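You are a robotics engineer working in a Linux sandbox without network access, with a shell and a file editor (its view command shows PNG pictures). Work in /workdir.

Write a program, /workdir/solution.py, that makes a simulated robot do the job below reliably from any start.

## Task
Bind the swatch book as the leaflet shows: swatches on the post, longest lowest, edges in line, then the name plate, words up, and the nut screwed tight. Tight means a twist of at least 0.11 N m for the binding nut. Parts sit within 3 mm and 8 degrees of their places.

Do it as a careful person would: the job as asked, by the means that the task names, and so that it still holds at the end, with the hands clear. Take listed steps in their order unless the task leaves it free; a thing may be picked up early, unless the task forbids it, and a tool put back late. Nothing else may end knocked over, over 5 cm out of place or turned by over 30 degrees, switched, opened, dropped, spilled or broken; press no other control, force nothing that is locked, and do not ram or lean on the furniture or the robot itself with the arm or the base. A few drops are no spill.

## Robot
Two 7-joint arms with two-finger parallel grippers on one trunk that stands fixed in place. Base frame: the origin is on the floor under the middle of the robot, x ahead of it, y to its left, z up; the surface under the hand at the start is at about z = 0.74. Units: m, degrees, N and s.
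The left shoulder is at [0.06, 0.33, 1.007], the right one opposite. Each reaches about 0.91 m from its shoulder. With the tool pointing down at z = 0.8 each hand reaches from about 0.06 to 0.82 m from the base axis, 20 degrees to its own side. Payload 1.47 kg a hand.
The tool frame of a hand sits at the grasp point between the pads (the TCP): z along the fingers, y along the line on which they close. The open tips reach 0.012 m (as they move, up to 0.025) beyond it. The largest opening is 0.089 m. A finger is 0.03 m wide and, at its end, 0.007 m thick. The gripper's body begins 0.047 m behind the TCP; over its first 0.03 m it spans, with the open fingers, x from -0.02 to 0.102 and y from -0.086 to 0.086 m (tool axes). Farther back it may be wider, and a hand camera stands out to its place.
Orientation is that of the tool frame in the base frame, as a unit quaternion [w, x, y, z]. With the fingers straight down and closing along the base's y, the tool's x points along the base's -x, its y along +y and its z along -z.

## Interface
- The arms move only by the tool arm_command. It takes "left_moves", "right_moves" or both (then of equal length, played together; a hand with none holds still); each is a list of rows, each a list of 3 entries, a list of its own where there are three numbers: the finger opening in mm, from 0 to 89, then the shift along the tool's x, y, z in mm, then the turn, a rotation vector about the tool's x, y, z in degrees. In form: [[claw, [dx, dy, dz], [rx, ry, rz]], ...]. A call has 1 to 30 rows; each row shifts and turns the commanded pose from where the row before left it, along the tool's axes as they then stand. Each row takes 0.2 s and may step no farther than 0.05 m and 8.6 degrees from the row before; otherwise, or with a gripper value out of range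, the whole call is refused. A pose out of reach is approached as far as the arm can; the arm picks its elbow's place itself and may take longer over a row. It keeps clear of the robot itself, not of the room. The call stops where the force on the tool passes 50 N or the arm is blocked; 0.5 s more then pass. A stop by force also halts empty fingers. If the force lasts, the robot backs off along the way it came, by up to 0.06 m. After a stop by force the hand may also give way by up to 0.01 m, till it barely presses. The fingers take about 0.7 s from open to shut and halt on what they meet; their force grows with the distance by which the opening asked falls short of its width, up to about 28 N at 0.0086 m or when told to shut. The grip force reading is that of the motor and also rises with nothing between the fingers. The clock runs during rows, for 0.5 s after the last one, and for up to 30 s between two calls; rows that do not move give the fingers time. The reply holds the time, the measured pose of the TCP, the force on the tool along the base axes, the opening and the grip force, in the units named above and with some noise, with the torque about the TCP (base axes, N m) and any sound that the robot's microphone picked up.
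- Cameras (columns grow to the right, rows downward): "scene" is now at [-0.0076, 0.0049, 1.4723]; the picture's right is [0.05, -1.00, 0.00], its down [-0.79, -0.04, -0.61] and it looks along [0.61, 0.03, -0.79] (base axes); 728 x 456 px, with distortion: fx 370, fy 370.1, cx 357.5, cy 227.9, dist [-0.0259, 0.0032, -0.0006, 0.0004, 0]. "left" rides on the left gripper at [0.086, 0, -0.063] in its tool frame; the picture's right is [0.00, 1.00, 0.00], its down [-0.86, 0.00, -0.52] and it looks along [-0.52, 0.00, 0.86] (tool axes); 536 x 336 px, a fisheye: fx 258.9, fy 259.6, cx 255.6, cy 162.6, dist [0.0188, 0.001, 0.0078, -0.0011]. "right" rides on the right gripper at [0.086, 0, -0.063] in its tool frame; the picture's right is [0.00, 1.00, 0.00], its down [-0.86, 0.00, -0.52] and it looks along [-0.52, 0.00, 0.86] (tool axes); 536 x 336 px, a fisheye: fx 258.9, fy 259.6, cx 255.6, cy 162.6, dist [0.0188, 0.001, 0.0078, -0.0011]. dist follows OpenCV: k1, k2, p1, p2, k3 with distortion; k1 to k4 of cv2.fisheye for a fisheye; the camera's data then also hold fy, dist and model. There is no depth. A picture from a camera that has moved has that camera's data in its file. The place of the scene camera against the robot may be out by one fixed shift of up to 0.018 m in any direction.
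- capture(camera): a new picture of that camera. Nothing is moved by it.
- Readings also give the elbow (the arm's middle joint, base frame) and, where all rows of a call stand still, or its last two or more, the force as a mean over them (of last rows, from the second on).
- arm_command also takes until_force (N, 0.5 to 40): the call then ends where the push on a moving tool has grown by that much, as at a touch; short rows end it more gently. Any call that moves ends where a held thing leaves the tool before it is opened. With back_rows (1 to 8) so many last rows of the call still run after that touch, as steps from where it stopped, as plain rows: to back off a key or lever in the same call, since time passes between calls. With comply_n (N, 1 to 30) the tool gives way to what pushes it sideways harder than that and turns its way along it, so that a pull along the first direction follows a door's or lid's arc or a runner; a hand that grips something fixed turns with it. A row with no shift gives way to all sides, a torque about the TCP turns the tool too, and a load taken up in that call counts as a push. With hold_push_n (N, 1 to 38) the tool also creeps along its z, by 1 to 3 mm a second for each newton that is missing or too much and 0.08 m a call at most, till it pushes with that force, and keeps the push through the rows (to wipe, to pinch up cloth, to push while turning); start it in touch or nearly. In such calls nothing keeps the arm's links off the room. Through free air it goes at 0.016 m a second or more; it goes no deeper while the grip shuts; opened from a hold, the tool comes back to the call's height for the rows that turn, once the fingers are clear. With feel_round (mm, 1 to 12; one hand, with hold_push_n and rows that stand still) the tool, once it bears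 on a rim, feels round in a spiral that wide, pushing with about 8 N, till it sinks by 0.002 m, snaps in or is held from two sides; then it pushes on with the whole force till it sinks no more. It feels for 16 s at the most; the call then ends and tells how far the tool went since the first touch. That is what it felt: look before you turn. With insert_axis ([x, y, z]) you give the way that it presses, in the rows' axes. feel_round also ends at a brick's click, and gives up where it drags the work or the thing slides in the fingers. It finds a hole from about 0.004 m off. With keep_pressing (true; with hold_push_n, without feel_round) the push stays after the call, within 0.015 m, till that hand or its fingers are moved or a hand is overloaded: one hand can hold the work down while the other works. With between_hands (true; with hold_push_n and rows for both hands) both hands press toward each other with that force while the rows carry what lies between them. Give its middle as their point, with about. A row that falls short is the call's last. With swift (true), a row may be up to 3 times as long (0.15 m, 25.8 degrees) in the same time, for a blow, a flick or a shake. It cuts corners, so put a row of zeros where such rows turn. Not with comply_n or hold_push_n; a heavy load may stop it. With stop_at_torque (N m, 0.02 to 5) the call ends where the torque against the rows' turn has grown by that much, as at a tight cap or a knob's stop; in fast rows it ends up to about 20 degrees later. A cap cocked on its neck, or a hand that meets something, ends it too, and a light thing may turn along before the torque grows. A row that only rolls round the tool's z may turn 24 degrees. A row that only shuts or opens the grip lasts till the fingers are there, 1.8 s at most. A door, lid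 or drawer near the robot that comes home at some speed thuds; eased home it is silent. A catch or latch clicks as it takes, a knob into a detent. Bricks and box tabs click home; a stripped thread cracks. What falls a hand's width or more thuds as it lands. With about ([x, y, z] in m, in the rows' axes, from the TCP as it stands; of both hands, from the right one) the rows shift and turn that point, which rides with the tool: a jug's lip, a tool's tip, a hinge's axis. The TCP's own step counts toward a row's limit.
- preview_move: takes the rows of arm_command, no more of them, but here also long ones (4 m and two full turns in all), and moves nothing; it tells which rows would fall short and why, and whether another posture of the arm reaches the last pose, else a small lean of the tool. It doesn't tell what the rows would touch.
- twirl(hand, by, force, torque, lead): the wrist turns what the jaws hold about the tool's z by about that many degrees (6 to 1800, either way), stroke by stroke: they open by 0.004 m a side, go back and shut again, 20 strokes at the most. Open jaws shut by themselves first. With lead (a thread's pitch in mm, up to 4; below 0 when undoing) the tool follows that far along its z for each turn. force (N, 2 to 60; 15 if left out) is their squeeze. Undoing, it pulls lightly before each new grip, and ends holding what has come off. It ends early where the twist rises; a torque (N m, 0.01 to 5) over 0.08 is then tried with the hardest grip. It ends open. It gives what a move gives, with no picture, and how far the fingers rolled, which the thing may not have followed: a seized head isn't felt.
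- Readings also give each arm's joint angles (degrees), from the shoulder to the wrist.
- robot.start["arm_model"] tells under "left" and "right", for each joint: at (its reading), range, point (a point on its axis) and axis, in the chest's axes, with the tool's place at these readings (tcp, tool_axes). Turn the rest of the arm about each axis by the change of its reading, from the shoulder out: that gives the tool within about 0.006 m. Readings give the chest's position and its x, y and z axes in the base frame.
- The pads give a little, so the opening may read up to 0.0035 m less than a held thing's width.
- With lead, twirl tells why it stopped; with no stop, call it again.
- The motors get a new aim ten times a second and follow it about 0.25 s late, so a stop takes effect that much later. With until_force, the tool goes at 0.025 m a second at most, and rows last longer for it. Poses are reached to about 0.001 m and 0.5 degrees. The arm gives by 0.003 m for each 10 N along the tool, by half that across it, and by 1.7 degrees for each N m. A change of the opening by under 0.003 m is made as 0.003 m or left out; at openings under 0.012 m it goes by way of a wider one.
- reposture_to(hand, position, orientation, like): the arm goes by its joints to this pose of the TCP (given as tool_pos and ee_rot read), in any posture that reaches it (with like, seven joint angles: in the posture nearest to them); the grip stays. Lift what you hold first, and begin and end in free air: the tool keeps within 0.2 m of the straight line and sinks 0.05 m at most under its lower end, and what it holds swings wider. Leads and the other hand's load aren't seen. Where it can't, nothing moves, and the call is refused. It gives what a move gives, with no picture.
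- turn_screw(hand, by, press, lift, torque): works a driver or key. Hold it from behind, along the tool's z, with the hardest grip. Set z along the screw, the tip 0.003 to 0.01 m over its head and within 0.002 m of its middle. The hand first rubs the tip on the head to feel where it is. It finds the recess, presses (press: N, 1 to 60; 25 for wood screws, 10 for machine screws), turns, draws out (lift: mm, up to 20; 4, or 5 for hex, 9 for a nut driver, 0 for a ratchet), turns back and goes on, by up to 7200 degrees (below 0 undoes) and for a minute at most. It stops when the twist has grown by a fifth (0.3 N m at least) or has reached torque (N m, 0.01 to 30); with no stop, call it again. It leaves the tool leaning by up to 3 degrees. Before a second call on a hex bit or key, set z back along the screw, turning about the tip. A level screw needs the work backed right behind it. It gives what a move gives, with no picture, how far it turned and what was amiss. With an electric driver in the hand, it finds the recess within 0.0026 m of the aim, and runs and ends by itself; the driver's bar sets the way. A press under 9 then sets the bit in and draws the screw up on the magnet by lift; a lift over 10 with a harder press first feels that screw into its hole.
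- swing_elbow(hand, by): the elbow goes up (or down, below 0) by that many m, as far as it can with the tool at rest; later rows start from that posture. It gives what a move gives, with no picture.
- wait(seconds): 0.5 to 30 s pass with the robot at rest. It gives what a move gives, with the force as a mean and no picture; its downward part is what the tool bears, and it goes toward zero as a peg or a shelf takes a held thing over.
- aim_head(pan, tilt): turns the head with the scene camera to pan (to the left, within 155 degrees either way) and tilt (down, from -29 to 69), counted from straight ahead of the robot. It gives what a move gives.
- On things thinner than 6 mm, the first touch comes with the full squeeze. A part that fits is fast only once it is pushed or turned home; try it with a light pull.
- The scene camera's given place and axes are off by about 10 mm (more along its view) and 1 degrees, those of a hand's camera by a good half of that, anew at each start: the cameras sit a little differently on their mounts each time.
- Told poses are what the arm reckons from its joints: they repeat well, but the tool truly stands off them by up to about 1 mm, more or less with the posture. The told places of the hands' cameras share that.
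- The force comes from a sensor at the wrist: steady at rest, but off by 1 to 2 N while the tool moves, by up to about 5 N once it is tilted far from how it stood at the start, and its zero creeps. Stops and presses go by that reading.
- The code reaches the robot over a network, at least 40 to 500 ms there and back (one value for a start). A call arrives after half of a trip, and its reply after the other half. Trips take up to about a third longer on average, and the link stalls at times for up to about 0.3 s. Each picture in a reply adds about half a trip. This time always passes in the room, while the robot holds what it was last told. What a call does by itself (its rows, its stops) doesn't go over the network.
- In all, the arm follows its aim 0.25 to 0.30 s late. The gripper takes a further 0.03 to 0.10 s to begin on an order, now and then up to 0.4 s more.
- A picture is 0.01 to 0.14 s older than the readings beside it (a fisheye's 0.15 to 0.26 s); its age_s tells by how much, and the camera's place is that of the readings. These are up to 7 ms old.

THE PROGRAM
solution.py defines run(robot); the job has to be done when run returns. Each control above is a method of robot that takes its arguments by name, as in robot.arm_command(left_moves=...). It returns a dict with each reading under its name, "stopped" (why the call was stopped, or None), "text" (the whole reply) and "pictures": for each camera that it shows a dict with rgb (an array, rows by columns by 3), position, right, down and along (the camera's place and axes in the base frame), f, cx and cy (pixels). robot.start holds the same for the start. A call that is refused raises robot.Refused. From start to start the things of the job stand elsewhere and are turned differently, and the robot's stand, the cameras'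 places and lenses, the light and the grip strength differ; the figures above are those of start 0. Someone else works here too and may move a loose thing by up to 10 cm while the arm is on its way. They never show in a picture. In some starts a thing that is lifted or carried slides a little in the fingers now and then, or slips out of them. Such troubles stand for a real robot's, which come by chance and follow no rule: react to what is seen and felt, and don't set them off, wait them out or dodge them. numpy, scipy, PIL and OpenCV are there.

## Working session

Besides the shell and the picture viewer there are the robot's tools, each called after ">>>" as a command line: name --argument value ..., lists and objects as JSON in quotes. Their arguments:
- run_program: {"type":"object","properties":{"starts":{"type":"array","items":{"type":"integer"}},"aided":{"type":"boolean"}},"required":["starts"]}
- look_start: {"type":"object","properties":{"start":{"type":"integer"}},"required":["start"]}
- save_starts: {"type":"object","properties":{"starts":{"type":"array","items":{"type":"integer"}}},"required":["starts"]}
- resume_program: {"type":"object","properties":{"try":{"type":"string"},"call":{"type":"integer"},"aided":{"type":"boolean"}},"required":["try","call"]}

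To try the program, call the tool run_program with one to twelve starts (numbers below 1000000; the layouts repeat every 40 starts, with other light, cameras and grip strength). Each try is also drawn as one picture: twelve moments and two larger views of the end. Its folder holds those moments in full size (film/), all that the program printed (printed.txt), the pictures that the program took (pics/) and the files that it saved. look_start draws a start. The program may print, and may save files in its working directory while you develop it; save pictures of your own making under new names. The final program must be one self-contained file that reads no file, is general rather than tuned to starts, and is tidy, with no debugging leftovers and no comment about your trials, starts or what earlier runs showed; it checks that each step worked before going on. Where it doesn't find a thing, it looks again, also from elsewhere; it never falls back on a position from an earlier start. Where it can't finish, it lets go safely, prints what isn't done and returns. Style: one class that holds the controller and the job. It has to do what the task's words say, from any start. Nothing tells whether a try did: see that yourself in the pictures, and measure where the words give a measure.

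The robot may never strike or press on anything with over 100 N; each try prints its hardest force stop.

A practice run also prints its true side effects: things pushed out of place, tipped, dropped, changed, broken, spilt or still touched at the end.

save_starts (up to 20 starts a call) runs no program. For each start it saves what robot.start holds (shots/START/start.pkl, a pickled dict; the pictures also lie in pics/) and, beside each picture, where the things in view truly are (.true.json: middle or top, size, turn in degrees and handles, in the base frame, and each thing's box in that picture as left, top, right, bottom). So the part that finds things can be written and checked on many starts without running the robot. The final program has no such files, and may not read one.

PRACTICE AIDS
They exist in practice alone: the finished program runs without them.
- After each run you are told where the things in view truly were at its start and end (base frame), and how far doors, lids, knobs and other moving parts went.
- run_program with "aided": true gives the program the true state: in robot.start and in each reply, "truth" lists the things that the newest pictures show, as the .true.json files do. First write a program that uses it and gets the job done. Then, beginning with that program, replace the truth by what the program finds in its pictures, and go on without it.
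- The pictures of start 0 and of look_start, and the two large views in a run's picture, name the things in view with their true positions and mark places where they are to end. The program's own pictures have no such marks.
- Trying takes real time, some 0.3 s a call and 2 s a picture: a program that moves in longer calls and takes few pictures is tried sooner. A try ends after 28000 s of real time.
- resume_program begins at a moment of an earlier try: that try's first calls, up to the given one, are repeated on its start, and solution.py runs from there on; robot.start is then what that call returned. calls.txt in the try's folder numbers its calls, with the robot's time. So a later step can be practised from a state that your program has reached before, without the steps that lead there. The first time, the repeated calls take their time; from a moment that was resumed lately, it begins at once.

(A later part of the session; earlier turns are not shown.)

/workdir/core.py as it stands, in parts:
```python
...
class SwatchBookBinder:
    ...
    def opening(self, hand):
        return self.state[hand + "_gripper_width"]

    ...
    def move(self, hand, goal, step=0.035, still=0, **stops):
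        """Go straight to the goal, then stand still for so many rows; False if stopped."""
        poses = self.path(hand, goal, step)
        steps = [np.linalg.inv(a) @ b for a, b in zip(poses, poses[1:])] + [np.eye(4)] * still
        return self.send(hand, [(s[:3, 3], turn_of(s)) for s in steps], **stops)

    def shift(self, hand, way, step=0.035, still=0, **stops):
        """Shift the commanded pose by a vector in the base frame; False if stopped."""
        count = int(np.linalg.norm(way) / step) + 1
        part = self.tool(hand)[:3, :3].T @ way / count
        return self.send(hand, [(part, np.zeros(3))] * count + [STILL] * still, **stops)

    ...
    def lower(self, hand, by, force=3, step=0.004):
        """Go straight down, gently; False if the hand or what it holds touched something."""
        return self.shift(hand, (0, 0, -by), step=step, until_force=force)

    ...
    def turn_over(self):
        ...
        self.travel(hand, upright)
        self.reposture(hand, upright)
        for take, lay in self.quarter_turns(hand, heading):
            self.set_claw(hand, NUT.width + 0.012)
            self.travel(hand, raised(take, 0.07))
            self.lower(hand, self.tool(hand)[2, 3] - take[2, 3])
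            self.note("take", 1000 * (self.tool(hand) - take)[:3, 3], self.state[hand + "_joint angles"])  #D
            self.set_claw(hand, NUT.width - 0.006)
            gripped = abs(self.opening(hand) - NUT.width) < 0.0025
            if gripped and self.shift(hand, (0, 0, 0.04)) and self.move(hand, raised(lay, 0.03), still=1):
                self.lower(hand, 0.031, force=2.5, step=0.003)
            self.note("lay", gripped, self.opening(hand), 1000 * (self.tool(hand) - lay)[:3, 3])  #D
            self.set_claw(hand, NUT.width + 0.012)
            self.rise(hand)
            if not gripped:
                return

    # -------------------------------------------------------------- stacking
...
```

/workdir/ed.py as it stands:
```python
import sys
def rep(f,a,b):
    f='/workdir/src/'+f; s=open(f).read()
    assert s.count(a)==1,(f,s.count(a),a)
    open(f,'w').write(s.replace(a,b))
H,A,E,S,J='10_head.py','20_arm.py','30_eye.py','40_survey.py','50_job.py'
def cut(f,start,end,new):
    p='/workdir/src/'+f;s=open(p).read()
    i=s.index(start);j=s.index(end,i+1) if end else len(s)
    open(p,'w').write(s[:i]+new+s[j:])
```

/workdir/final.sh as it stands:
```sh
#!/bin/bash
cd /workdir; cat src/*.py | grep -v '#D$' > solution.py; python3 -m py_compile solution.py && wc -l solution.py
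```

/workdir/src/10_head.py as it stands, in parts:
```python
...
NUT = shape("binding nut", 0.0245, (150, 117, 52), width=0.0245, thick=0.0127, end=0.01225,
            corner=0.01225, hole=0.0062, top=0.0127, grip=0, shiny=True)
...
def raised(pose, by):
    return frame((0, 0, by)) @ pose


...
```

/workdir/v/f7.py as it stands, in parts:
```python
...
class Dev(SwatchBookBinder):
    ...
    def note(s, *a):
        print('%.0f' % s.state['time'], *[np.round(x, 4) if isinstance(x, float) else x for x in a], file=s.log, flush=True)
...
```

>>> run_program --starts '[34,35,36,37,38,39]' --aided true

```text
start 34: the program ran to its end; ended at 344 s after 160 calls; force stops 0; side effects: none; picture: runs/042_start34/film.png
truly, at the start (base frame, m): back board middle [0.543, 0.017, 0.762], turned 180.0 degrees; leather swatch middle [0.553, -0.141, 0.758], turned -92.0 degrees; leather swatch middle [0.452, 0.249, 0.758], turned -84.0 degrees; leather swatch middle [0.397, -0.135, 0.758], turned -92.0 degrees; leather swatch middle [0.608, 0.265, 0.758], turned -84.0 degrees; leather swatch middle [0.375, 0.241, 0.758], turned -84.0 degrees; leather swatch middle [0.631, -0.144, 0.758], turned -92.0 degrees; leather swatch middle [0.53, 0.257, 0.758], turned -84.0 degrees; leather swatch middle [0.475, -0.138, 0.758], turned -92.0 degrees; name plate middle [0.456, 0.097, 0.758], turned -91.0 degrees; binding nut middle [0.586, 0.129, 0.746], turned -15.0 degrees; swatch rest middle [0.491, 0.253, 0.748], turned -84.0 degrees; swatch rest middle [0.514, -0.14, 0.748], turned -92.0 degrees; plate block middle [0.456, 0.097, 0.748], turned -91.0 degrees; brown mailer left inner wall middle [0.49, -0.391, 0.741], turned to 0.0 degrees (shut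 90.0, open 0.0)
truly, at the end (base frame, m): back board middle [0.543, 0.017, 0.762], turned 180.0 degrees; leather swatch middle [0.553, -0.141, 0.758], turned -92.0 degrees; leather swatch middle [0.452, 0.249, 0.758], turned -84.0 degrees; leather swatch middle [0.397, -0.135, 0.758], turned -92.0 degrees; leather swatch middle [0.608, 0.265, 0.758], turned -84.0 degrees; leather swatch middle [0.375, 0.241, 0.758], turned -84.0 degrees; leather swatch middle [0.631, -0.144, 0.758], turned -92.0 degrees; leather swatch middle [0.53, 0.257, 0.758], turned -84.0 degrees; leather swatch middle [0.475, -0.138, 0.758], turned -92.0 degrees; name plate middle [0.456, 0.097, 0.758], turned -91.0 degrees; binding nut middle [0.539, 0.083, 0.746], turned 149.0 degrees; brown mailer left outer wall middle [0.49, -0.46, 0.741], turned to -0.0 degrees (shut 90.0, open 0.0); brown mailer left front ear middle [0.406, -0.471, 0.741], turned to -0.0 degrees (shut 90.0, open 0.0); brown mailer left wall top middle [0.49, -0.425, 0.741], turned to 0.0 degrees (shut 90.0, open 0.0); brown mailer left inner wall middle [0.49, -0.391, 0.741], turned to 0.0 degrees (shut 90.0, open 0.0); brown mailer left back ear middle [0.574, -0.471, 0.741], turned to 0.0 degrees (shut 90.0, open 0.0)
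truly, parts that move: brown mailer left inner wall turns from 90 (shut) to 0 (open) degrees: 0 at the start, 0 to 0 on the way, 0 at the end; brown mailer left outer wall turns from 90 (shut) to 0 (open) degrees: -0 at the start, -0 to -0 on the way, -0 at the end; brown mailer left front ear turns from 90 (shut) to 0 (open) degrees: -0 at the start, -0 to -0 on the way, -0 at the end; brown mailer left wall top turns from 90 (shut) to 0 (open) degrees: 0 at the start, 0 to 0 on the way, 0 at the end; brown mailer left back ear turns from 90 (shut) to 0 (open) degrees: 0 at the start, 0 to 0 on the way, 0 at the end

start 35: the program ran to its end; ended at 405 s after 180 calls; force stops 0; side effects: none; picture: runs/042_start35/film.png
truly, at the start (base frame, m): back board middle [0.7, 0.005, 0.762], turned -5.0 degrees; leather swatch middle [0.684, -0.19, 0.758], turned -92.0 degrees; leather swatch middle [0.639, 0.169, 0.758], turned -92.0 degrees; leather swatch middle [0.528, -0.184, 0.758], turned -92.0 degrees; leather swatch middle [0.795, 0.164, 0.758], turned -92.0 degrees; leather swatch middle [0.561, 0.172, 0.758], turned -92.0 degrees; leather swatch middle [0.762, -0.193, 0.758], turned -92.0 degrees; leather swatch middle [0.717, 0.167, 0.758], turned -92.0 degrees; leather swatch middle [0.606, -0.187, 0.758], turned -92.0 degrees; name plate middle [0.522, -0.034, 0.758], turned -89.0 degrees; binding nut middle [0.464, -0.143, 0.746], turned 32.0 degrees; plate block middle [0.522, -0.034, 0.748], turned -89.0 degrees; swatch rest middle [0.678, 0.168, 0.748], turned -92.0 degrees; swatch rest middle [0.645, -0.188, 0.748], turned -92.0 degrees
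truly, at the end (base frame, m): back board middle [0.625, 0.029, 0.762], turned -5.0 degrees; leather swatch middle [0.686, -0.19, 0.758], turned -93.0 degrees; leather swatch middle [0.639, 0.169, 0.758], turned -92.0 degrees; leather swatch middle [0.529, -0.185, 0.758], turned -93.0 degrees; leather swatch middle [0.795, 0.164, 0.758], turned -92.0 degrees; leather swatch middle [0.561, 0.172, 0.758], turned -92.0 degrees; leather swatch middle [0.762, -0.193, 0.758], turned -92.0 degrees; leather swatch middle [0.717, 0.167, 0.758], turned -92.0 degrees; leather swatch middle [0.606, -0.187, 0.758], turned -92.0 degrees; name plate middle [0.522, -0.034, 0.758], turned -89.0 degrees; binding nut middle [0.605, -0.039, 0.746], turned 150.0 degrees; brown mailer left front ear middle [0.556, -0.521, 0.741], turned to -0.0 degrees (shut 90.0, open 0.0); brown mailer left wall top middle [0.64, -0.475, 0.741], turned to 0.0 degrees (shut 90.0, open 0.0); brown mailer left inner wall middle [0.64, -0.441, 0.741], turned to 0.0 degrees (shut 90.0, open 0.0); brown mailer left outer wall middle [0.64, -0.51, 0.741], turned to -0.0 degrees (shut 90.0, open 0.0); brown mailer front wall middle [0.555, -0.63, 0.741], turned to 0.0 degrees (shut 90.0, open 0.0)
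truly, parts that move: brown mailer left front ear turns from 90 (shut) to 0 (open) degrees: -0 at the start, -0 to -0 on the way, -0 at the end; brown mailer left wall top turns from 90 (shut) to 0 (open) degrees: 0 at the start, 0 to 0 on the way, 0 at the end; brown mailer left inner wall turns from 90 (shut) to 0 (open) degrees: 0 at the start, 0 to 0 on the way, 0 at the end; brown mailer left outer wall turns from 90 (shut) to 0 (open) degrees: -0 at the start, -0 to -0 on the way, -0 at the end; brown mailer front wall turns from 90 (shut) to 0 (open) degrees: 0 at the start, 0 to 0 on the way, 0 at the end

start 36: the program ran to its end; ended at 394 s after 193 calls; force stops 0; side effects: none; picture: runs/042_start36/film.png
truly, at the start (base frame, m): back board middle [0.673, 0.045, 0.762], turned 121.0 degrees; leather swatch middle [0.699, -0.206, 0.758], turned -112.0 degrees; leather swatch middle [0.578, 0.239, 0.758], turned -87.0 degrees; leather swatch middle [0.554, -0.148, 0.758], turned -112.0 degrees; leather swatch middle [0.734, 0.247, 0.758], turned -87.0 degrees; leather swatch middle [0.5, 0.235, 0.758], turned -87.0 degrees; leather swatch middle [0.771, -0.235, 0.758], turned -112.0 degrees; leather swatch middle [0.656, 0.243, 0.758], turned -87.0 degrees; leather swatch middle [0.626, -0.177, 0.758], turned -112.0 degrees; name plate middle [0.537, 0.031, 0.758], turned -61.0 degrees; binding nut middle [0.786, 0.078, 0.746], turned 125.0 degrees; swatch rest middle [0.617, 0.241, 0.748], turned -87.0 degrees; plate block middle [0.537, 0.031, 0.748], turned -61.0 degrees; swatch rest middle [0.662, -0.191, 0.748], turned -112.0 degrees
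truly, at the end (base frame, m): back board middle [0.63, 0.035, 0.762], turned 91.0 degrees; leather swatch middle [0.699, -0.206, 0.758], turned -112.0 degrees; leather swatch middle [0.578, 0.239, 0.758], turned -87.0 degrees; leather swatch middle [0.554, -0.148, 0.758], turned -112.0 degrees; leather swatch middle [0.734, 0.247, 0.758], turned -87.0 degrees; leather swatch middle [0.5, 0.235, 0.758], turned -87.0 degrees; leather swatch middle [0.771, -0.235, 0.758], turned -112.0 degrees; leather swatch middle [0.656, 0.243, 0.758], turned -87.0 degrees; leather swatch middle [0.626, -0.177, 0.758], turned -112.0 degrees; name plate middle [0.537, 0.031, 0.758], turned -62.0 degrees; binding nut middle [0.556, 0.105, 0.746], turned -3.0 degrees; brown mailer left front ear middle [0.556, -0.471, 0.741], turned to -0.0 degrees (shut 90.0, open 0.0); brown mailer front wall middle [0.555, -0.58, 0.741], turned to 0.0 degrees (shut 90.0, open 0.0); brown mailer left outer wall middle [0.64, -0.46, 0.741], turned to -0.0 degrees (shut 90.0, open 0.0); brown mailer left wall top middle [0.64, -0.425, 0.741], turned to 0.0 degrees (shut 90.0, open 0.0); brown mailer left inner wall middle [0.64, -0.391, 0.741], turned to 0.0 degrees (shut 90.0, open 0.0)
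truly, parts that move: brown mailer left front ear turns from 90 (shut) to 0 (open) degrees: -0 at the start, -0 to -0 on the way, -0 at the end; brown mailer front wall turns from 90 (shut) to 0 (open) degrees: 0 at the start, 0 to 0 on the way, 0 at the end; brown mailer left outer wall turns from 90 (shut) to 0 (open) degrees: -0 at the start, -0 to -0 on the way, -0 at the end; brown mailer left wall top turns from 90 (shut) to 0 (open) degrees: 0 at the start, 0 to 0 on the way, 0 at the end; brown mailer left inner wall turns from 90 (shut) to 0 (open) degrees: 0 at the start, 0 to 0 on the way, 0 at the end

start 37: the program ran to its end; ended at 475 s after 189 calls; force stops 0; side effects: none; picture: runs/042_start37/film.png
truly, at the start (base frame, m): back board middle [0.667, -0.045, 0.762], turned 59.0 degrees; leather swatch middle [0.609, -0.256, 0.758], turned -92.0 degrees; leather swatch middle [0.561, 0.2, 0.758], turned -94.0 degrees; leather swatch middle [0.453, -0.25, 0.758], turned -92.0 degrees; leather swatch middle [0.717, 0.188, 0.758], turned -94.0 degrees; leather swatch middle [0.483, 0.206, 0.758], turned -94.0 degrees; leather swatch middle [0.687, -0.259, 0.758], turned -92.0 degrees; leather swatch middle [0.639, 0.194, 0.758], turned -94.0 degrees; leather swatch middle [0.531, -0.253, 0.758], turned -92.0 degrees; name plate middle [0.473, -0.044, 0.758], turned -86.0 degrees; binding nut middle [0.564, -0.113, 0.746], turned 29.0 degrees; plate block middle [0.473, -0.044, 0.748], turned -86.0 degrees; swatch rest middle [0.6, 0.197, 0.748], turned -94.0 degrees; swatch rest middle [0.57, -0.254, 0.748], turned -92.0 degrees; brown mailer left inner wall middle [0.59, -0.441, 0.741], turned to 0.0 degrees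 (shut 90.0, open 0.0); brown mailer left front ear middle [0.506, -0.521, 0.741], turned to -0.0 degrees (shut 90.0, open 0.0)
truly, at the end (base frame, m): 
truly, parts that move: brown mailer left inner wall turns from 90 (shut) to 0 (open) degrees: 0 at the start, 0 to 0 on the way, 0 at the end; brown mailer left front ear turns from 90 (shut) to 0 (open) degrees: -0 at the start, -0 to -0 on the way, -0 at the end; brown mailer left wall top turns from 90 (shut) to 0 (open) degrees: 0 at the start, 0 to 0 on the way, 0 at the end; brown mailer left outer wall turns from 90 (shut) to 0 (open) degrees: -0 at the start, -0 to -0 on the way, -0 at the end; brown mailer front wall turns from 90 (shut) to 0 (open) degrees: 0 at the start, 0 to 0 on the way, 0 at the end

start 38: the program ran to its end; ended at 406 s after 183 calls; force stops 0; side effects: none; picture: runs/042_start38/film.png
truly, at the start (base frame, m): back board middle [0.584, 0.035, 0.762], turned -112.0 degrees; leather swatch middle [0.564, -0.19, 0.758], turned -72.0 degrees; leather swatch middle [0.477, 0.238, 0.758], turned -93.0 degrees; leather swatch middle [0.416, -0.238, 0.758], turned -72.0 degrees; leather swatch middle [0.632, 0.23, 0.758], turned -93.0 degrees; leather swatch middle [0.399, 0.243, 0.758], turned -93.0 degrees; leather swatch middle [0.638, -0.166, 0.758], turned -72.0 degrees; leather swatch middle [0.554, 0.234, 0.758], turned -93.0 degrees; leather swatch middle [0.49, -0.214, 0.758], turned -72.0 degrees; name plate middle [0.417, -0.016, 0.758], turned -63.0 degrees; binding nut middle [0.429, 0.099, 0.746], turned 175.0 degrees; swatch rest middle [0.515, 0.236, 0.748], turned -93.0 degrees; swatch rest middle [0.527, -0.202, 0.748],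 turned -72.0 degrees; plate block middle [0.417, -0.016, 0.748], turned -63.0 degrees; brown mailer left inner wall middle [0.54, -0.391, 0.741], turned to 0.0 degrees (shut 90.0, open 0.0); brown mailer left wall top middle [0.54, -0.425, 0.741], turned to 0.0 degrees (shut 90.0, open 0.0)
truly, at the end (base frame, m): back board middle [0.521, -0.006, 0.762], turned -112.0 degrees; leather swatch middle [0.564, -0.19, 0.758], turned -72.0 degrees; leather swatch middle [0.477, 0.238, 0.758], turned -93.0 degrees; leather swatch middle [0.416, -0.238, 0.758], turned -72.0 degrees; leather swatch middle [0.632, 0.23, 0.758], turned -93.0 degrees; leather swatch middle [0.399, 0.243, 0.758], turned -93.0 degrees; leather swatch middle [0.638, -0.166, 0.758], turned -72.0 degrees; leather swatch middle [0.554, 0.234, 0.758], turned -93.0 degrees; leather swatch middle [0.49, -0.214, 0.758], turned -72.0 degrees; name plate middle [0.417, -0.016, 0.758], turned -63.0 degrees; binding nut middle [0.587, -0.031, 0.746], turned 16.0 degrees; brown mailer left front ear middle [0.456, -0.471, 0.741], turned to -0.0 degrees (shut 90.0, open 0.0); brown mailer left outer wall middle [0.54, -0.46, 0.741], turned to -0.0 degrees (shut 90.0, open 0.0); brown mailer left wall top middle [0.54, -0.425, 0.741], turned to 0.0 degrees (shut 90.0, open 0.0); brown mailer left inner wall middle [0.54, -0.391, 0.741], turned to 0.0 degrees (shut 90.0, open 0.0); brown mailer front wall middle [0.455, -0.58, 0.741], turned to 0.0 degrees (shut 90.0, open 0.0)
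truly, parts that move: brown mailer left inner wall turns from 90 (shut) to 0 (open) degrees: 0 at the start, 0 to 0 on the way, 0 at the end; brown mailer left wall top turns from 90 (shut) to 0 (open) degrees: 0 at the start, 0 to 0 on the way, 0 at the end; brown mailer left front ear turns from 90 (shut) to 0 (open) degrees: -0 at the start, -0 to -0 on the way, -0 at the end; brown mailer left outer wall turns from 90 (shut) to 0 (open) degrees: -0 at the start, -0 to -0 on the way, -0 at the end; brown mailer front wall turns from 90 (shut) to 0 (open) degrees: 0 at the start, 0 to 0 on the way, 0 at the end

start 39: the program ran to its end; ended at 463 s after 206 calls; force stops 0; side effects: none; picture: runs/042_start39/film.png
truly, at the start (base frame, m): back board middle [0.673, -0.12, 0.762], turned -14.0 degrees; leather swatch middle [0.598, -0.313, 0.758], turned -100.0 degrees; leather swatch middle [0.527, 0.099, 0.758], turned -93.0 degrees; leather swatch middle [0.445, -0.285, 0.758], turned -100.0 degrees; leather swatch middle [0.683, 0.092, 0.758], turned -93.0 degrees; leather swatch middle [0.449, 0.103, 0.758], turned -93.0 degrees; leather swatch middle [0.675, -0.327, 0.758], turned -100.0 degrees; leather swatch middle [0.605, 0.096, 0.758], turned -93.0 degrees; leather swatch middle [0.521, -0.299, 0.758], turned -100.0 degrees; name plate middle [0.47, -0.056, 0.758], turned -93.0 degrees; binding nut middle [0.749, 0.049, 0.746], turned 131.0 degrees; swatch rest middle [0.56, -0.306, 0.748], turned -100.0 degrees; swatch rest middle [0.566, 0.098, 0.748], turned -93.0 degrees; plate block middle [0.47, -0.056, 0.748], turned -93.0 degrees; brown mailer left inner wall middle [0.59, -0.541, 0.741], turned to 0.0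 degrees (shut 90.0, open 0.0); brown mailer left wall top middle [0.59, -0.575, 0.741], turned to 0.0 degrees (shut 90.0, open 0.0)
truly, at the end (base frame, m): back board middle [0.62, -0.049, 0.762], turned -3.0 degrees; leather swatch middle [0.598, -0.313, 0.758], turned -100.0 degrees; leather swatch middle [0.527, 0.099, 0.758], turned -93.0 degrees; leather swatch middle [0.445, -0.285, 0.758], turned -100.0 degrees; leather swatch middle [0.683, 0.092, 0.758], turned -93.0 degrees; leather swatch middle [0.449, 0.103, 0.758], turned -93.0 degrees; leather swatch middle [0.675, -0.327, 0.758], turned -100.0 degrees; leather swatch middle [0.605, 0.096, 0.758], turned -93.0 degrees; leather swatch middle [0.521, -0.299, 0.758], turned -100.0 degrees; name plate middle [0.469, -0.056, 0.758], turned -93.0 degrees; binding nut middle [0.54, -0.114, 0.746], turned -92.0 degrees; pronged buckle middle [0.61, 0.47, 0.762], turned -2.0 degrees; pronged buckle middle [0.61, 0.53, 0.762], turned 2.0 degrees; brown mailer left inner wall middle [0.59, -0.541, 0.741], turned to 0.0 degrees (shut 90.0, open 0.0); brown mailer left front ear middle [0.506, -0.621, 0.741], turned to -0.0 degrees (shut 90.0, open 0.0); brown mailer left wall top middle [0.59, -0.575, 0.741], turned to 0.0 degrees (shut 90.0, open 0.0)
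truly, parts that move: brown mailer left inner wall turns from 90 (shut) to 0 (open) degrees: 0 at the start, 0 to 0 on the way, 0 at the end; brown mailer left wall top turns from 90 (shut) to 0 (open) degrees: 0 at the start, 0 to 0 on the way, 0 at the end; brown mailer left front ear turns from 90 (shut) to 0 (open) degrees: -0 at the start, -0 to -0 on the way, -0 at the end
```

```bash
cd /workdir; for s in 34 35 36 37 38 39; do echo == $s; grep -E "TURN OVER| take | lay |BOSS|Trace|Error" runs/042_start$s/dev.txt | cut -c1-170; cat runs/042_start$s/printed.txt | tail -3; done
```

```text
== 34
139 BOSS False binding nut tcp [587.5 128.8 826.6] F [-0.1, 0.1, -0.3] w 0.0241 16.3 [([585, 129, 806], -15.0, 0)]
161 TURN OVER left -110.0 0.0058
173 take [0.23 0.13 0.26] [-1.4, 64.8, 14.4, 65.5, 32.3, 94.1, -138.1]
182 lay True 0.0248 [ 0.18 -0.55  0.98]
193 take [ 1.11  0.61 -0.69] [1.7, 65.2, 8.5, 63.3, 36.6, 96.7, -140.0]
200 lay True 0.0181 [ 1.12 -0.13 29.25]
219 BOSS True binding nut tcp [536.8  87.2 826.8] F [-0.4, -0.2, 0.1] w 0.0248 16.2 [([533, 88, 807], -7.0, 180)]
247 TURN OVER right -60.0 0.0241
261 take [0.11 0.31 0.36] [62.9, 29.9, 5.1, 129.1, -85.9, 64.3, 156.5]
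270 lay True 0.0244 [-0.13  0.55  0.58]
281 take [ 0.24 -0.01  1.31] [56.9, 29.9, 11.8, 129.5, -87.5, 66.9, 156.6]
290 lay True 0.0241 [1.24 0.03 1.55]
313 BOSS False binding nut tcp [406.6   1.4 826.3] F [-0.2, 0.0, 0.3] w 0.0241 16.6 [([406, 1, 806], 149.0, 0)]
== 35
193 BOSS False binding nut tcp [ 463.4 -142.8  828.8] F [0.2, 0.1, -0.3] w 0.0248 17.1 [([464, -143, 806], 32.0, 0)]
217 TURN OVER left 80.0 0.0052
236 take [ 0.26 -0.59  3.56] [68.1, 66.6, -26.0, 67.8, -39.8, 68.1, 122.4]
246 lay True 0.024 [ 0.88 -0.6   0.88]
257 take [ 0.24 -0.43  3.91] [67.7, 66.6, -24.6, 67.2, -41.2, 69.3, 123.0]
267 lay True 0.024 [0.27 0.05 1.35]
290 BOSS True binding nut tcp [605.4 -41.4 826.5] F [0.1, 0.0, -0.1] w 0.0248 17.0 [([603, -43, 806], -120.0, 180)]
313 TURN OVER right 80.0 0.0046
326 take [-0.06 -0.28  3.66] [-8.4, 66.8, 25.9, 67.4, 39.9, 68.0, -122.0]
335 lay True 0.024 [-0.55  0.74  0.68]
347 take [ 0.09 -0.43  3.41] [-8.4, 67.1, 25.5, 66.6, 39.9, 68.8, -122.4]
356 lay True 0.024 [-0.14  0.94  1.65]
375 BOSS False binding nut tcp [658.3 -48.4 825.9] F [0.3, 0.0, -0.2] w 0.0248 16.1 [([659, -48, 806], 150.0, 0)]
== 36
195 BOSS False binding nut tcp [507.4  94.5 828.6] F [-0.8, 0.4, -0.9] w 0.0243 16.2 [([507, 95, 806], 136.0, 0)]
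216 TURN OVER left 60.0 0.0104
230 take [-0.51 -0.32 -0.14] [56.6, 37.8, -13.1, 116.2, -78.9, 54.9, 147.9]
239 lay True 0.0243 [ 0.93 -0.54  0.28]
250 take [ 1.13  0.31 -1.09] [52.3, 37.0, -8.3, 116.4, -81.0, 56.7, 148.7]
258 lay True 0.0243 [0.73 0.26 1.55]
276 BOSS True binding nut tcp [563.7 104.  827.6] F [-0.2, 0.2, -0.8] w 0.0243 16.1 [([561, 106, 807], 139.0, 180)]
298 TURN OVER right -60.0 0.0237
314 take [ 0.11 -0.1   0.16] [84.0, 48.5, -27.2, 102.8, -66.9, 45.9, 137.5]
324 lay True 0.0249 [0.73 0.8  0.48]
334 take [-0.46 -0.1  -0.79] [80.5, 46.9, -22.3, 103.0, -70.4, 48.7, 139.4]
343 lay True 0.0243 [ 0.21 -0.38  1.45]
366 BOSS False binding nut tcp [502.9  96.  827.4] F [-0.4, 0.3, -0.8] w 0.0249 16.6 [([503, 96, 806], -3.0, 0)]
== 37
206 BOSS False binding nut tcp [ 563.7 -113.7  826.8] F [0.1, -0.6, -1.1] w 0.0248 16.7 [([564, -114, 806], 29.0, 0)]
238 TURN OVER left 60.0 0.0091
256 take [-0.53  0.43  0.46] [68.9, 39.7, -16.7, 113.6, -77.2, 52.2, 146.3]
266 lay True 0.0248 [ 0.48 -0.66  0.58]
279 take [-0.73  0.75  1.61] [64.6, 38.6, -11.3, 113.9, -79.5, 55.2, 146.9]
289 lay True 0.0243 [ 0.19 -0.16  2.25]
348 BOSS True binding nut tcp [527.2  10.  827.8] F [-1.1, -1.1, -0.3] w 0.0248 16.5 [([526, 11, 806], -141.0, 180)]
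371 TURN OVER right -60.0 0.0239
391 take [0.27 0.06 0.06] [78.0, 37.7, -17.9, 117.7, -77.7, 52.3, 148.6]
396 lay True 0.0175 [-31.81  10.52  37.18]
406 take [ 0.35  0.77 10.81] [77.5, 35.6, -16.8, 118.4, -77.3, 53.4, 147.2]
408 lay False 0.0189 [-27.85  10.47   9.75]
438 BOSS True binding nut tcp [476.9  33.2 828.4] F [-1.2, -0.8, -0.5] w 0.0248 16.2 [([475, 34, 807], -156.0, 180)]
== 38
178 BOSS False binding nut tcp [426.5 100.1 825.8] F [0.0, 0.0, -0.1] w 0.025 27.3 [([428, 99, 806], 175.0, 0)]
204 TURN OVER left -90.0 0.0035
220 take [-0.5  -0.23  0.16] [3.0, 71.6, 23.6, 57.4, 35.1, 80.5, -123.5]
229 lay True 0.025 [-0.39 -0.64  0.98]
240 take [-0.36 -0.22 -0.99] [2.8, 71.4, 23.2, 57.8, 35.6, 80.2, -123.9]
248 lay True 0.0243 [0.65 0.36 3.15]
272 BOSS True binding nut tcp [587.2 -31.  825.8] F [0.7, 0.3, -0.5] w 0.025 26.9 [([586, -32, 806], 129.0, 180)]
301 TURN OVER right -70.0 0.0081
318 take [ 0.54 -0.51  0.96] [75.8, 42.8, -12.7, 107.0, -66.5, 60.7, 143.1]
327 lay True 0.0243 [0.15 0.3  2.58]
338 take [ 0.52 -0.38  1.21] [72.0, 42.1, -7.8, 107.1, -69.2, 63.1, 144.4]
346 lay True 0.0243 [-0.09  0.5   3.05]
369 BOSS False binding nut tcp [460.8  55.2 826.4] F [-0.4, 0.1, -0.1] w 0.0243 21.3 [([462, 54, 807], 16.0, 0)]
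== 39
245 BOSS False binding nut tcp [ 481.  -118.5  828.1] F [-0.1, 0.0, -0.3] w 0.0248 27.2 [([481, -119, 806], 131.0, 0)]
270 TURN OVER right -60.0 0.0083
284 take [-0.35  1.09  2.76] [58.6, 34.5, -13.6, 121.6, -79.9, 55.0, 151.0]
294 lay True 0.024 [ 0.07 -0.02  0.68]
306 take [-0.41 -0.24  0.41] [52.7, 33.9, -6.8, 121.6, -81.8, 58.1, 151.5]
314 lay True 0.024 [0.57 0.78 1.55]
334 BOSS True binding nut tcp [ 537.9 -113.2  828.4] F [0.1, -0.3, -0.4] w 0.0248 27.1 [([536, -115, 807], -20.0, 180)]
358 TURN OVER left 60.0 0.0105
376 take [-0.77 -0.22 -0.74] [86.3, 49.8, -26.5, 100.4, -66.5, 46.0, 136.6]
386 lay True 0.0248 [ 0.85 -0.53  0.48]
398 take [-0.18 -0.95 -0.49] [83.2, 48.6, -22.2, 100.2, -69.5, 48.6, 137.8]
407 lay True 0.0244 [ 1.24 -0.62  5.45]
432 BOSS False binding nut tcp [ 487.1 -130.4  826.3] F [0.0, -0.2, -0.5] w 0.0248 27.5 [([487, -131, 806], -92.0, 0)]
```

```bash
cd /workdir && python3 - <<'E'
from ed import *
rep(J,"""            gripped = abs(self.opening(hand) - NUT.width) < 0.0025
            if gripped and self.shift(hand, (0, 0, 0.04)) and self.move(hand, raised(lay, 0.03), still=1):
                self.lower(hand, 0.031, force=2.5, step=0.003)
            self.note("lay", gripped,""","""            turned = (abs(self.opening(hand) - NUT.width) < 0.0025 and self.shift(hand, (0, 0, 0.04))
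                      and self.move(hand, raised(lay, 0.03), still=1))
            if turned:
                self.lower(hand, 0.031, force=2.5, step=0.003)
            self.note("lay", turned,""")
rep(J,"""            if not gripped:
                return
""","""            if not turned:
                return
""")
E
cat src/30_eye.py
```

```text
    # --------------------------------------------------------------- cameras

    def told_mount(self, hand):
        """The camera's pose in the tool frame, as the robot tells it."""
        picture = self.state["pictures"][hand]
        camera = frame(picture["position"])
        axes = np.column_stack([picture[axis] for axis in ("right", "down", "along")])
        camera[:3, :3] = Rotation.from_matrix(axes).as_matrix()
        return np.linalg.inv(self.tool(hand)) @ camera

    def look(self, hand):
        """A picture of the hand's camera, with a mask of what the hand itself leaves free."""
        return self.make_view(hand, self.robot.capture(camera=hand)["pictures"][hand])

    def make_view(self, hand, picture):
        view = Record(hand=hand, lens=picture, tool=self.tool(hand),
                      rgb=picture["rgb"].astype(np.float32))
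        view.free = np.zeros(view.rgb.shape[:2], np.float32)
        view.free[2:-12, 2:-2] = 1
        rows, columns = np.indices(view.free.shape)
        view.free[np.hypot(columns - picture["cx"], rows - picture["cy"]) > 1.08 * picture["f"]] = 0
        half, tip = self.opening(hand) / 2, tip_reach(self.opening(hand))
        for side in (1, -1):
            for thick, front, back in ((0.009, -0.001, 0.014), (0.015, 0.012, 0.04), (0.05, 0.036, 0.07)):
                self.hide(view, apply(view.tool, [(x, side * y, tip - z) for x in (-0.017, 0, 0.017)
                                                  for y in (half - 0.001, half + thick)
                                                  for z in (front, back)]))
        return view

    def hide(self, view, points):
        """Take what these points span out of the view's mask."""
        hull = cv2.convexHull(np.round(self.project(view, points)).astype(np.int32))
        cv2.fillConvexPoly(view.free, hull, 0)

    def camera(self, view):
        return view.tool @ self.mount[view.hand]

    def project(self, view, points, camera=None):
        """The pixels at which the fisheye shows points of the base frame."""
        camera = self.camera(view) if camera is None else camera
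        local, lens = (points - camera[:3, 3]) @ camera[:3, :3], view.lens
        radius = np.maximum(np.hypot(local[..., 0], local[..., 1]), 1e-9)
        angle = np.arctan2(radius, local[..., 2])
        scale = angle * np.polyval([*lens["dist"][3::-1], 1], np.minimum(angle, 1.4) ** 2) / radius
        return local[..., :2] * scale[..., None] * (lens["f"], lens["fy"]) + (lens["cx"], lens["cy"])

    @staticmethod
    def sample(image, pixels):
        grid = pixels.astype(np.float32).reshape(len(pixels), -1, 2)
        values = cv2.remap(image, grid[..., 0], grid[..., 1], cv2.INTER_LINEAR)
        return values.reshape(pixels.shape[:-1] + image.shape[2:])

    def colours(self, view, points):
        """The colours seen at these points, and which of them are in free view."""
        pixels = self.project(view, points)
        return self.sample(view.rgb, pixels), self.sample(view.free, pixels) > 0.99

    def top_view(self, view, centre, radius, cell):
        """A square of the level plane through centre: rows along x, columns along y."""
        steps = np.arange(-round(radius / cell), round(radius / cell) + 1) * cell
        points = np.stack(np.meshgrid(steps, steps, [0], indexing="ij"), -1)[:, :, 0] + centre
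        return (points, *self.colours(view, points))

    @staticmethod
    def tint(rgb):
        """Two hues and the brightness, on a scale on which light and shade only add."""
        red, green, blue = np.moveaxis(np.log(rgb + 12), -1, 0)
        return np.stack([red - green, blue - green, (red + green + blue) / 3], -1)

    def likeness(self, rgb, colour, hue=0.11, light=0.45):
        """From 0 to 1: how well colours agree with a given one, which may show paler or stronger."""
        difference = (self.tint(rgb) - self.tint(colour)) / (hue, hue, light)
        paling = self.tint(colour) * (0.2 / hue, 0.2 / hue, 0)
        excused = (difference * paling).sum(-1) ** 2 / (1 + (paling ** 2).sum(-1))
        return np.exp(-0.5 * ((difference ** 2).sum(-1) - excused))

    def part_likeness(self, rgb, part):
        return self.likeness(rgb, part.colour, *((0.16, 0.8) if part.shiny else ()))

    def table_likeness(self, rgb, hand):
        return self.likeness(rgb, self.table_colour[hand], hue=0.07, light=0.6)

    def learn_table_colour(self, view):
        """The table's colour is the commonest one in the middle of the work space."""
        _, rgb, free = self.top_view(view, (0.6, 0, self.table[view.hand]), 0.24, 0.008)
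        rgb = rgb[free]
        votes = self.likeness(rgb[None], rgb[::10, None], hue=0.03, light=0.3)
        self.table_colour[view.hand] = np.median(rgb[votes[votes.sum(1).argmax()] > 0.3], axis=0)

    # -------------------------------------------------------------- outlines

    def outline(self, part):
        """Points on a part's top edges, their normals, and which edge each is on (4: the hole).

        The label stands in for the board's far edge, which it outshines.
        """
        x, y = part.length / 2 - part.corner, part.width / 2 - part.corner
        rim = []
        for edge, (a, b) in enumerate((((x, -y), (x, y)), ((x, y), (-x, y)),
                                       ((-x, y), (-x, -y)), ((-x, -y), (x, -y)))):
            count = int(np.hypot(a[0] - b[0], a[1] - b[1]) / 0.0025)
            rim += [(np.add(a, np.subtract(b, a) * (i + 0.5) / count), 90 * edge, edge)
                    for i in range(count)]
            arc = 2 if count else 8
            rim += [(np.array(b), 90 * (edge + (i + 0.5) / arc), (edge + 2 * i // arc) % 4)
                    for i in range(arc)]
        centres, angles, edges = (np.array(column) for column in zip(*rim))
        normals = np.column_stack([np.cos(np.radians(angles)), np.sin(np.radians(angles)), 0 * angles])
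        points = np.column_stack([centres + (part.end - part.length / 2, 0), 0 * angles])
        points += part.corner * normals
        if part.hole:
            angles = np.arange(20) * np.pi / 10
            ring = np.column_stack([np.cos(angles), np.sin(angles), 0 * angles])
            points, normals = np.vstack([points, ring * part.hole / 2]), np.vstack([normals, -ring])
            edges = np.append(edges, [4] * 20)
        if part is BOARD:
            label, kept = self.outline(LABEL), points[:, 0] > LABEL.end - LABEL.length
            points, normals = np.vstack([points[kept], label[0]]), np.vstack([normals[kept], label[1]])
            edges = np.append(edges[kept], [2] * len(label[2]))
        return points, normals, edges

    def find_edges(self, view, part, pose, span):
        """Across each point of the outline, the sharpest change of colour within span pixels."""
        points, normals, edges = self.outline(part)
        eye = apply(np.linalg.inv(pose), self.camera(view)[:3, 3])
        label = (edges == 2) & (part is BOARD)
        wall = np.outer((((eye - points) * normals).sum(1) > 0) & ~label, (0, 0, part.thick))

        def pixels(of):
            return self.project(view, apply(pose, of))

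        along = pixels(points + 1e-4 * np.cross((0, 0, 1), normals)) - pixels(points)
        along /= np.linalg.norm(along, axis=1, keepdims=True)
        across = along[:, ::-1] * (-1, 1)
        wall_width = abs(((pixels(points - wall) - pixels(points)) * across).sum(1))
        if part.colour.max() < 60:      # a dark part's side wall cannot be told from its face
            points = points - wall
        expected = pixels(points)
        offsets = np.arange(-span - 1.5, span + 1.6, 0.5)
        grid = (expected[:, None, None] + offsets[:, None, None] * across[:, None, None]
                + np.array([-1, 0, 1])[:, None] * along[:, None, None])
        profile = self.sample(view.rgb, grid).mean(2)
        change = np.linalg.norm(profile[:, 3:] - profile[:, :-3], axis=2)
        before, peak, after = change[:, :-2], change[:, 1:-1], change[:, 2:]
        offsets = offsets[1:-4] + 0.75
        colour = np.where(label[:, None], LABEL.colour, part.colour)[:, None]
        own = 0.2 + self.likeness(profile[:, :-5], colour, hue=0.16, light=0.8)
        merit = own * peak * (peak >= before) * (peak >= after) * np.exp(-(offsets / span) ** 2)
        best = np.arange(len(points)), merit.argmax(1)
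        bend = np.minimum(before[best] - 2 * peak[best] + after[best], -1e-3)
        offset = offsets[best[1]] + 0.25 * np.clip((before[best] - after[best]) / bend, -1, 1)
        seen = self.sample(view.free, grid[:, [0, len(offsets) // 2, -1], 1]).min(1) > 0.99
        sharp = (merit[best] > 0) * np.clip(peak[best] / 8 - 0.75, 0, 1)
        return Record(points=points, edges=edges, across=across, seen=seen, sharp=sharp,
                      pixels=expected + offset[:, None] * across, offset=offset, wall=wall_width,
                      weight=seen * sharp / (1 + (wall_width / 2) ** 2))

    def edge_errors(self, view, pose, found, camera=None):
        """By how many pixels a part at this pose misses the edges found."""
        pixels = self.project(view, apply(pose, found.points), camera)
        return ((pixels - found.pixels) * found.across).sum(1)

    def fit(self, views, part, pose, place=0.004, height=0.0, tilt=0.0, turn=10.0):
        """Fit a part's outline to the views, from a pose that may be off by about so much."""
        leeway = np.array([place, place, height, tilt, tilt, turn * (part is not NUT)]) + 1e-9
        widest = place * views[0].lens["f"] / np.linalg.norm(pose[:3, 3] - self.camera(views[0])[:3, 3])
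        change = np.zeros(6)

        def changed(by):
            return pose @ frame(*np.split(by * leeway, 2))

        def errors(by):
            return np.concatenate([self.edge_errors(view, changed(by), edges) for view, edges in zip(views, found)])

        for share in (1, 0.7, 0.45, 0.25, 0):
            span = max(2, round(widest * share))
            found = [self.find_edges(view, part, changed(change), span) for view in views]
            change = adjust(errors, change, np.concatenate([edges.weight for edges in found]), span / 4)
        return changed(change)

    def edge_support(self, view, part, pose):
        """From 0 to 1: how well the picture shows the near end, a side, the far end, a side, the hole."""
        found = self.find_edges(view, part, pose, 2)
        hits = found.sharp * (abs(found.offset) < 1 + found.wall / 2)
        sides = [hits[found.seen & (found.edges == edge)] for edge in range(5)]
        return np.array([side.sum() / max(len(side), 3) for side in sides])

    def support(self, view, part, pose, edges=(0, 1, 2, 3)):
        return self.edge_support(view, part, pose)[list(edges)].mean()

    def face_likeness(self, view, part, pose):
        """How well the top face has the part's colour."""
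        rgb, free = self.colours(view, apply(pose, footprint(part, -0.004)))
        return self.part_likeness(rgb[free], part).mean() if free.any() else 0

    def hole_contrast(self, view, pose):
        """How much the place of the hole stands out from the face round it."""
        angles = np.arange(12) * np.pi / 6
        rings = np.multiply.outer((0.001, 0.002, 0.003, 0.0055),
                                  np.column_stack([np.cos(angles), np.sin(angles), 0 * angles]))
        rgb, free = self.colours(view, apply(pose, rings))
        return np.linalg.norm(rgb[:3] - np.median(rgb[3], axis=0), axis=2).mean() if free.all() else None

    def words_contrast(self, view, pose):
        """How much darker the line of the name plate's words is than the face on both sides of it."""
        lines = [[(x, y, 0) for y in np.linspace(-0.02, 0.02, 41)] for x in (-0.0295, -0.0235, -0.0175)]
        before, words, after = self.tint(self.colours(view, apply(pose, lines))[0])[..., 2].mean(1)
        return (before + after) / 2 - words

    def book_likeness(self, view, pose):
        """How well the label and each layer's free strip show their colours where they belong."""
        strips = [(LABEL.end - LABEL.length + 0.003, 0, LABEL.colour)]
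        strips += [(part.end - part.length + 0.004, layer_height(i + 1), part.colour)
                   for i, part in enumerate(LAYERS[:self.stacked])]
        scores = []
        for x, z, colour in strips:
            rgb, free = self.colours(view, apply(pose, [(x, y, z) for y in np.linspace(-0.02, 0.02, 9)]))
            scores.append(np.mean(self.likeness(rgb, colour, hue=0.14, light=0.6) * free))
        return np.array(scores)

    def fit_book(self, view, pose):
        """Fit the board from several starts: its edges are easily taken for the layers' beside them."""
        def shown(option):
            ends = [self.support(view, part, raised(option, layer_height(index + 1)), [2])
                    for index, part in enumerate(LAYERS[:self.stacked])]
            return self.support(view, BOARD, option) + np.mean([self.support(view, LABEL, option)] * 3 + ends)

        return max((self.fit([view], BOARD, pose @ frame((x, y, 0)), place=0.002, turn=1)
                    for x in (-0.004, 0, 0.004) for y in (-0.004, 0, 0.004)), key=shown)

    @staticmethod
    def turned_over(part, pose):
        """The poses that give the same outline as this one."""
        step = 90 if part is PLATE else 360 if part is NUT else 180
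        return [centred(part, pose, level((0, 0, 0), turn)) for turn in range(0, 360, step)]

    def turn_hole_first(self, view, part, pose):
        """Of the poses with the same outline, the one that has the hole, words or label right."""
        poses = self.turned_over(part, pose)
        if part is BOARD:
            return max(poses, key=lambda option: self.book_likeness(view, option).sum())
        if part is PLATE:
            return max(poses, key=lambda option: self.words_contrast(view, option))
        return max(poses, key=lambda option: self.hole_contrast(view, option) or 8)

    def candidates(self, view, part, centre, radius, headings):
        """Level poses round centre at which a top view looks like the part, best first."""
        cell = 0.001 if part is NUT else 0.002
        _, rgb, free = self.top_view(view, centre, radius + 0.6 * part.length, cell)
        rgb = cv2.GaussianBlur(rgb, (0, 0), 0.6)
        table = self.table_likeness(rgb, view.hand)
        inside = free * (1 - table if part is BOARD else self.part_likeness(rgb, part))
        slopes = [slope * free[..., None] for slope in np.gradient(self.tint(rgb) * (1.5, 1.5, 1), axis=(0, 1))]
        length, width, size = round(part.length / cell), round(part.width / cell), len(rgb)

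        def mean(image, rows, columns, down=0, right=0):
            return np.roll(cv2.blur(image, (columns, rows)), (-down, -right), (0, 1))

        found = []
        for heading in headings:
            cos, sin = np.cos(np.radians(heading)), np.sin(np.radians(heading))
            ends = (np.linalg.norm(cos * slopes[0] + sin * slopes[1], axis=2)
                    - np.linalg.norm(cos * slopes[1] - sin * slopes[0], axis=2)) / 0.05
            maps = np.dstack([np.clip(ends, 0, 1), np.clip(-ends, 0, 1), inside, table]).astype(np.float32)
            warp = cv2.getRotationMatrix2D((size // 2, size // 2), -float(heading), 1)
            ends, sides, face, around = cv2.split(cv2.warpAffine(maps, warp, (size, size)))
            ends, sides = cv2.dilate(ends, np.ones((3, 1))), cv2.dilate(sides, np.ones((1, 3)))
            score = sum(mean(ends, 1, width * 2 // 3, sign * length // 2, 0)
                        + mean(sides, length * 2 // 3, 1, 0, sign * width // 2) for sign in (1, -1)) / 4
            score *= mean(face, *((length - 4, width - 4) if part is not NUT else (17, 17)))
            if part is BOARD or part is NUT:
                score *= 0.25 + sum(mean(around, 3, width, sign * (length // 2 + 6), 0)
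                                    + mean(around, length, 3, 0, sign * (width // 2 + 6))
                                    for sign in (1, -1)) * 0.75 / 4
            for _ in range(2):
                _, best, _, (column, row) = cv2.minMaxLoc(score)
                cv2.circle(score, (column, row), width // 2, 0, -1)
                offset = (row - size // 2) * cell + part.length / 2 - part.end, (column - size // 2) * cell, 0
                found.append((best, level(centre, heading) @ frame(offset)))
        return distinct(part, found, 0.1)[:3]

    def has_face_of(self, view, part, pose):
        """Whether the view shows the part's label, words, dark hole or colour there."""
        if part is BOARD:
            return self.book_likeness(view, pose)[0] > 0.4
        if part is PLATE:
            return self.words_contrast(view, pose) > 0.05
        if part is NUT:
            return (self.hole_contrast(view, pose) or 0) > 25 or self.face_likeness(view, part, pose) > 0.45
        return self.face_likeness(view, part, pose) > 0.15

    def is_shown(self, view, part, pose):
        """Whether the view shows the part there. Light parts stand out, so more is asked of them."""
        edges = self.edge_support(view, part, pose)[:4]
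        return (edges.min() > 0.3 and edges.mean() > (0.92 if part.colour.mean() > 130 else 0.75)
                and self.has_face_of(view, part, pose))

    def find(self, view, part, centre, radius, headings=None, slack=0.003):
        """The part's pose if it shows within radius of centre (its top's middle), else None."""
        if headings is None or part is NUT:
            headings = [0] if part is NUT else range(0, 180, 4)
        best, best_score = None, 0
        for score, pose in self.candidates(view, part, centre, radius, headings):
            pose = self.fit([view], part, self.turn_hole_first(view, part, pose), height=slack)
            pose = self.turn_hole_first(view, part, pose)
            score *= self.support(view, part, pose) ** 2
            at_height = abs(pose[2, 3] - centre[2]) < 2 * slack + 0.002
            if score > best_score and at_height and self.is_shown(view, part, pose):
                best, best_score = pose, score
        return best

    def fit_aslant(self, views, part, pose):
        """Fit a part that may lean on something, starting from several tilts."""
        tilts = [(0, 0, 0), (18, 0, 0), (-18, 0, 0), (0, 12, 0), (0, -12, 0)]
        poses = [self.fit(views, part, centred(part, pose, frame(turn=tilt)), place=0.006, height=0.01, tilt=10)
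                 for tilt in tilts]
        pose = max(poses, key=lambda option: sum(self.support(view, part, option) for view in views))
        return self.turn_hole_first(views[-1], part, pose)

    def find_post(self, view, near):
        """The top of the post, seen from straight above as the middle of rings; None if unseen."""
        cell = 0.00015
        points, rgb, free = self.top_view(view, near, 0.009, cell)
        radii = np.hypot(*np.mgrid[-30:31, -30:31]) * cell
        rings = [np.exp(-((radii - radius) / 0.0002) ** 2) for radius in np.arange(0.0015, 0.0037, 0.0003)]
        means = np.array([cv2.filter2D(rgb, -1, ring / ring.sum()) for ring in rings])
        contrast = np.sqrt((np.diff(means, axis=0) ** 2).sum((0, 3)))
        brass = self.likeness(cv2.blur(rgb, (17, 17)), POST.colour, hue=0.25, light=1.0)
        merit = contrast * (brass > 0.4) * ndimage.binary_erosion(free, iterations=24)
        best = np.unravel_index(merit.argmax(), merit.shape)
        self.note("post", 1000 * (points[best] - near)[:2], merit[best], brass[best], rgb[best])  #D
        return points[best] if merit[best] > 6 else None

    def crooked_layers(self, view, share):
        """The names of the layers whose free end lies aside by over this share of what is allowed."""
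        names = []
        for index, part in enumerate(LAYERS):
            pose = raised(self.places[BOARD.name], layer_height(index + 1))
            radius = part.length - part.end - (0.004 if part is PLATE else 0.007)
            allowed = radius * min(np.radians(ALLOWED.turn), ALLOWED.shift / (part.length / 2 - part.end))
            rgb = self.colours(view, apply(pose, [(-radius, y, 0) for y in np.linspace(-0.045, 0.045, 91)]))[0]
            own = self.likeness(rgb, np.median(rgb[35:56], axis=0), hue=0.07, light=0.3)
            scores = np.convolve(own, [-1] * 6 + [1] * 49 + [-1] * 6, "valid")      # by the mm
            fine = abs(np.linspace(-0.015, 0.015, 31)) < share * allowed + 0.0005
            self.note("line", part.name, scores.argmax() - 15, scores[fine].max(), scores[~fine].max())  #D
            if scores[~fine].max() > scores[fine].max() + 0.5:
                names.append(part.name)
        return names

    def find_nut(self, view):
        """The pose of the nut on the post; None if it does not show there."""
        book = self.places[BOARD.name]
        down = layer_height(len(LAYERS)) + NUT.thick
        poses = [self.fit([view], NUT, raised(book, down + gap), place=0.003, height=0.002)
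                 for gap in (0, 0.003, 0.006)]
        pose = max(poses, key=lambda option: self.support(view, NUT, option, range(5)))
        self.note("nut", 1000 * (pose - raised(book, down))[:3, 3], np.array([self.support(view, NUT, pose, [e]) for e in range(5)]), self.face_likeness(view, NUT, pose))  #D
        shown = self.support(view, NUT, pose) > (0.55 if self.face_likeness(view, NUT, pose) > 0.2 else 0.8)
        return pose if shown and apart(pose, book) < 0.004 else None
```

```bash
cd /workdir && ./final.sh && awk 'length>120' solution.py; grep -n -i -E "note\(|#D|truth|debug|trial|start [0-9]|open\(" solution.py; python3 - <<'E'
import ast,collections,re
src=open('/workdir/solution.py').read();t=ast.parse(src)
# unused locals / functions
for f in ast.walk(t):
    if isinstance(f,ast.FunctionDef):
        st={n.id for n in ast.walk(f) if isinstance(n,ast.Name) and isinstance(n.ctx,ast.Store)}|{a.arg for a in f.args.args}
        ld={n.id for n in ast.walk(f) if isinstance(n,ast.Name) and isinstance(n.ctx,ast.Load)}
        u=st-ld-{'_','self'}
        if u: print(f.name,u)
        if len(re.findall(r'\b'+f.name+r'\b',src))<2: print('unused fn',f.name)
for n in t.body:
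    if isinstance(n,ast.Assign) and len(re.findall(r'\b'+n.targets[0].id+r'\b',src))<2: print('unused',n.targets[0].id)
for f in ast.walk(t):
    if isinstance(f,ast.FunctionDef) and not any(isinstance(n,ast.Name) and n.id=='self' for n in ast.walk(f)) and f.args.args and f.args.args[0].arg=='self': print('no self',f.name)
E
cp -r src v/src_043
```

```text
1533 solution.py
unused fn __init__
```

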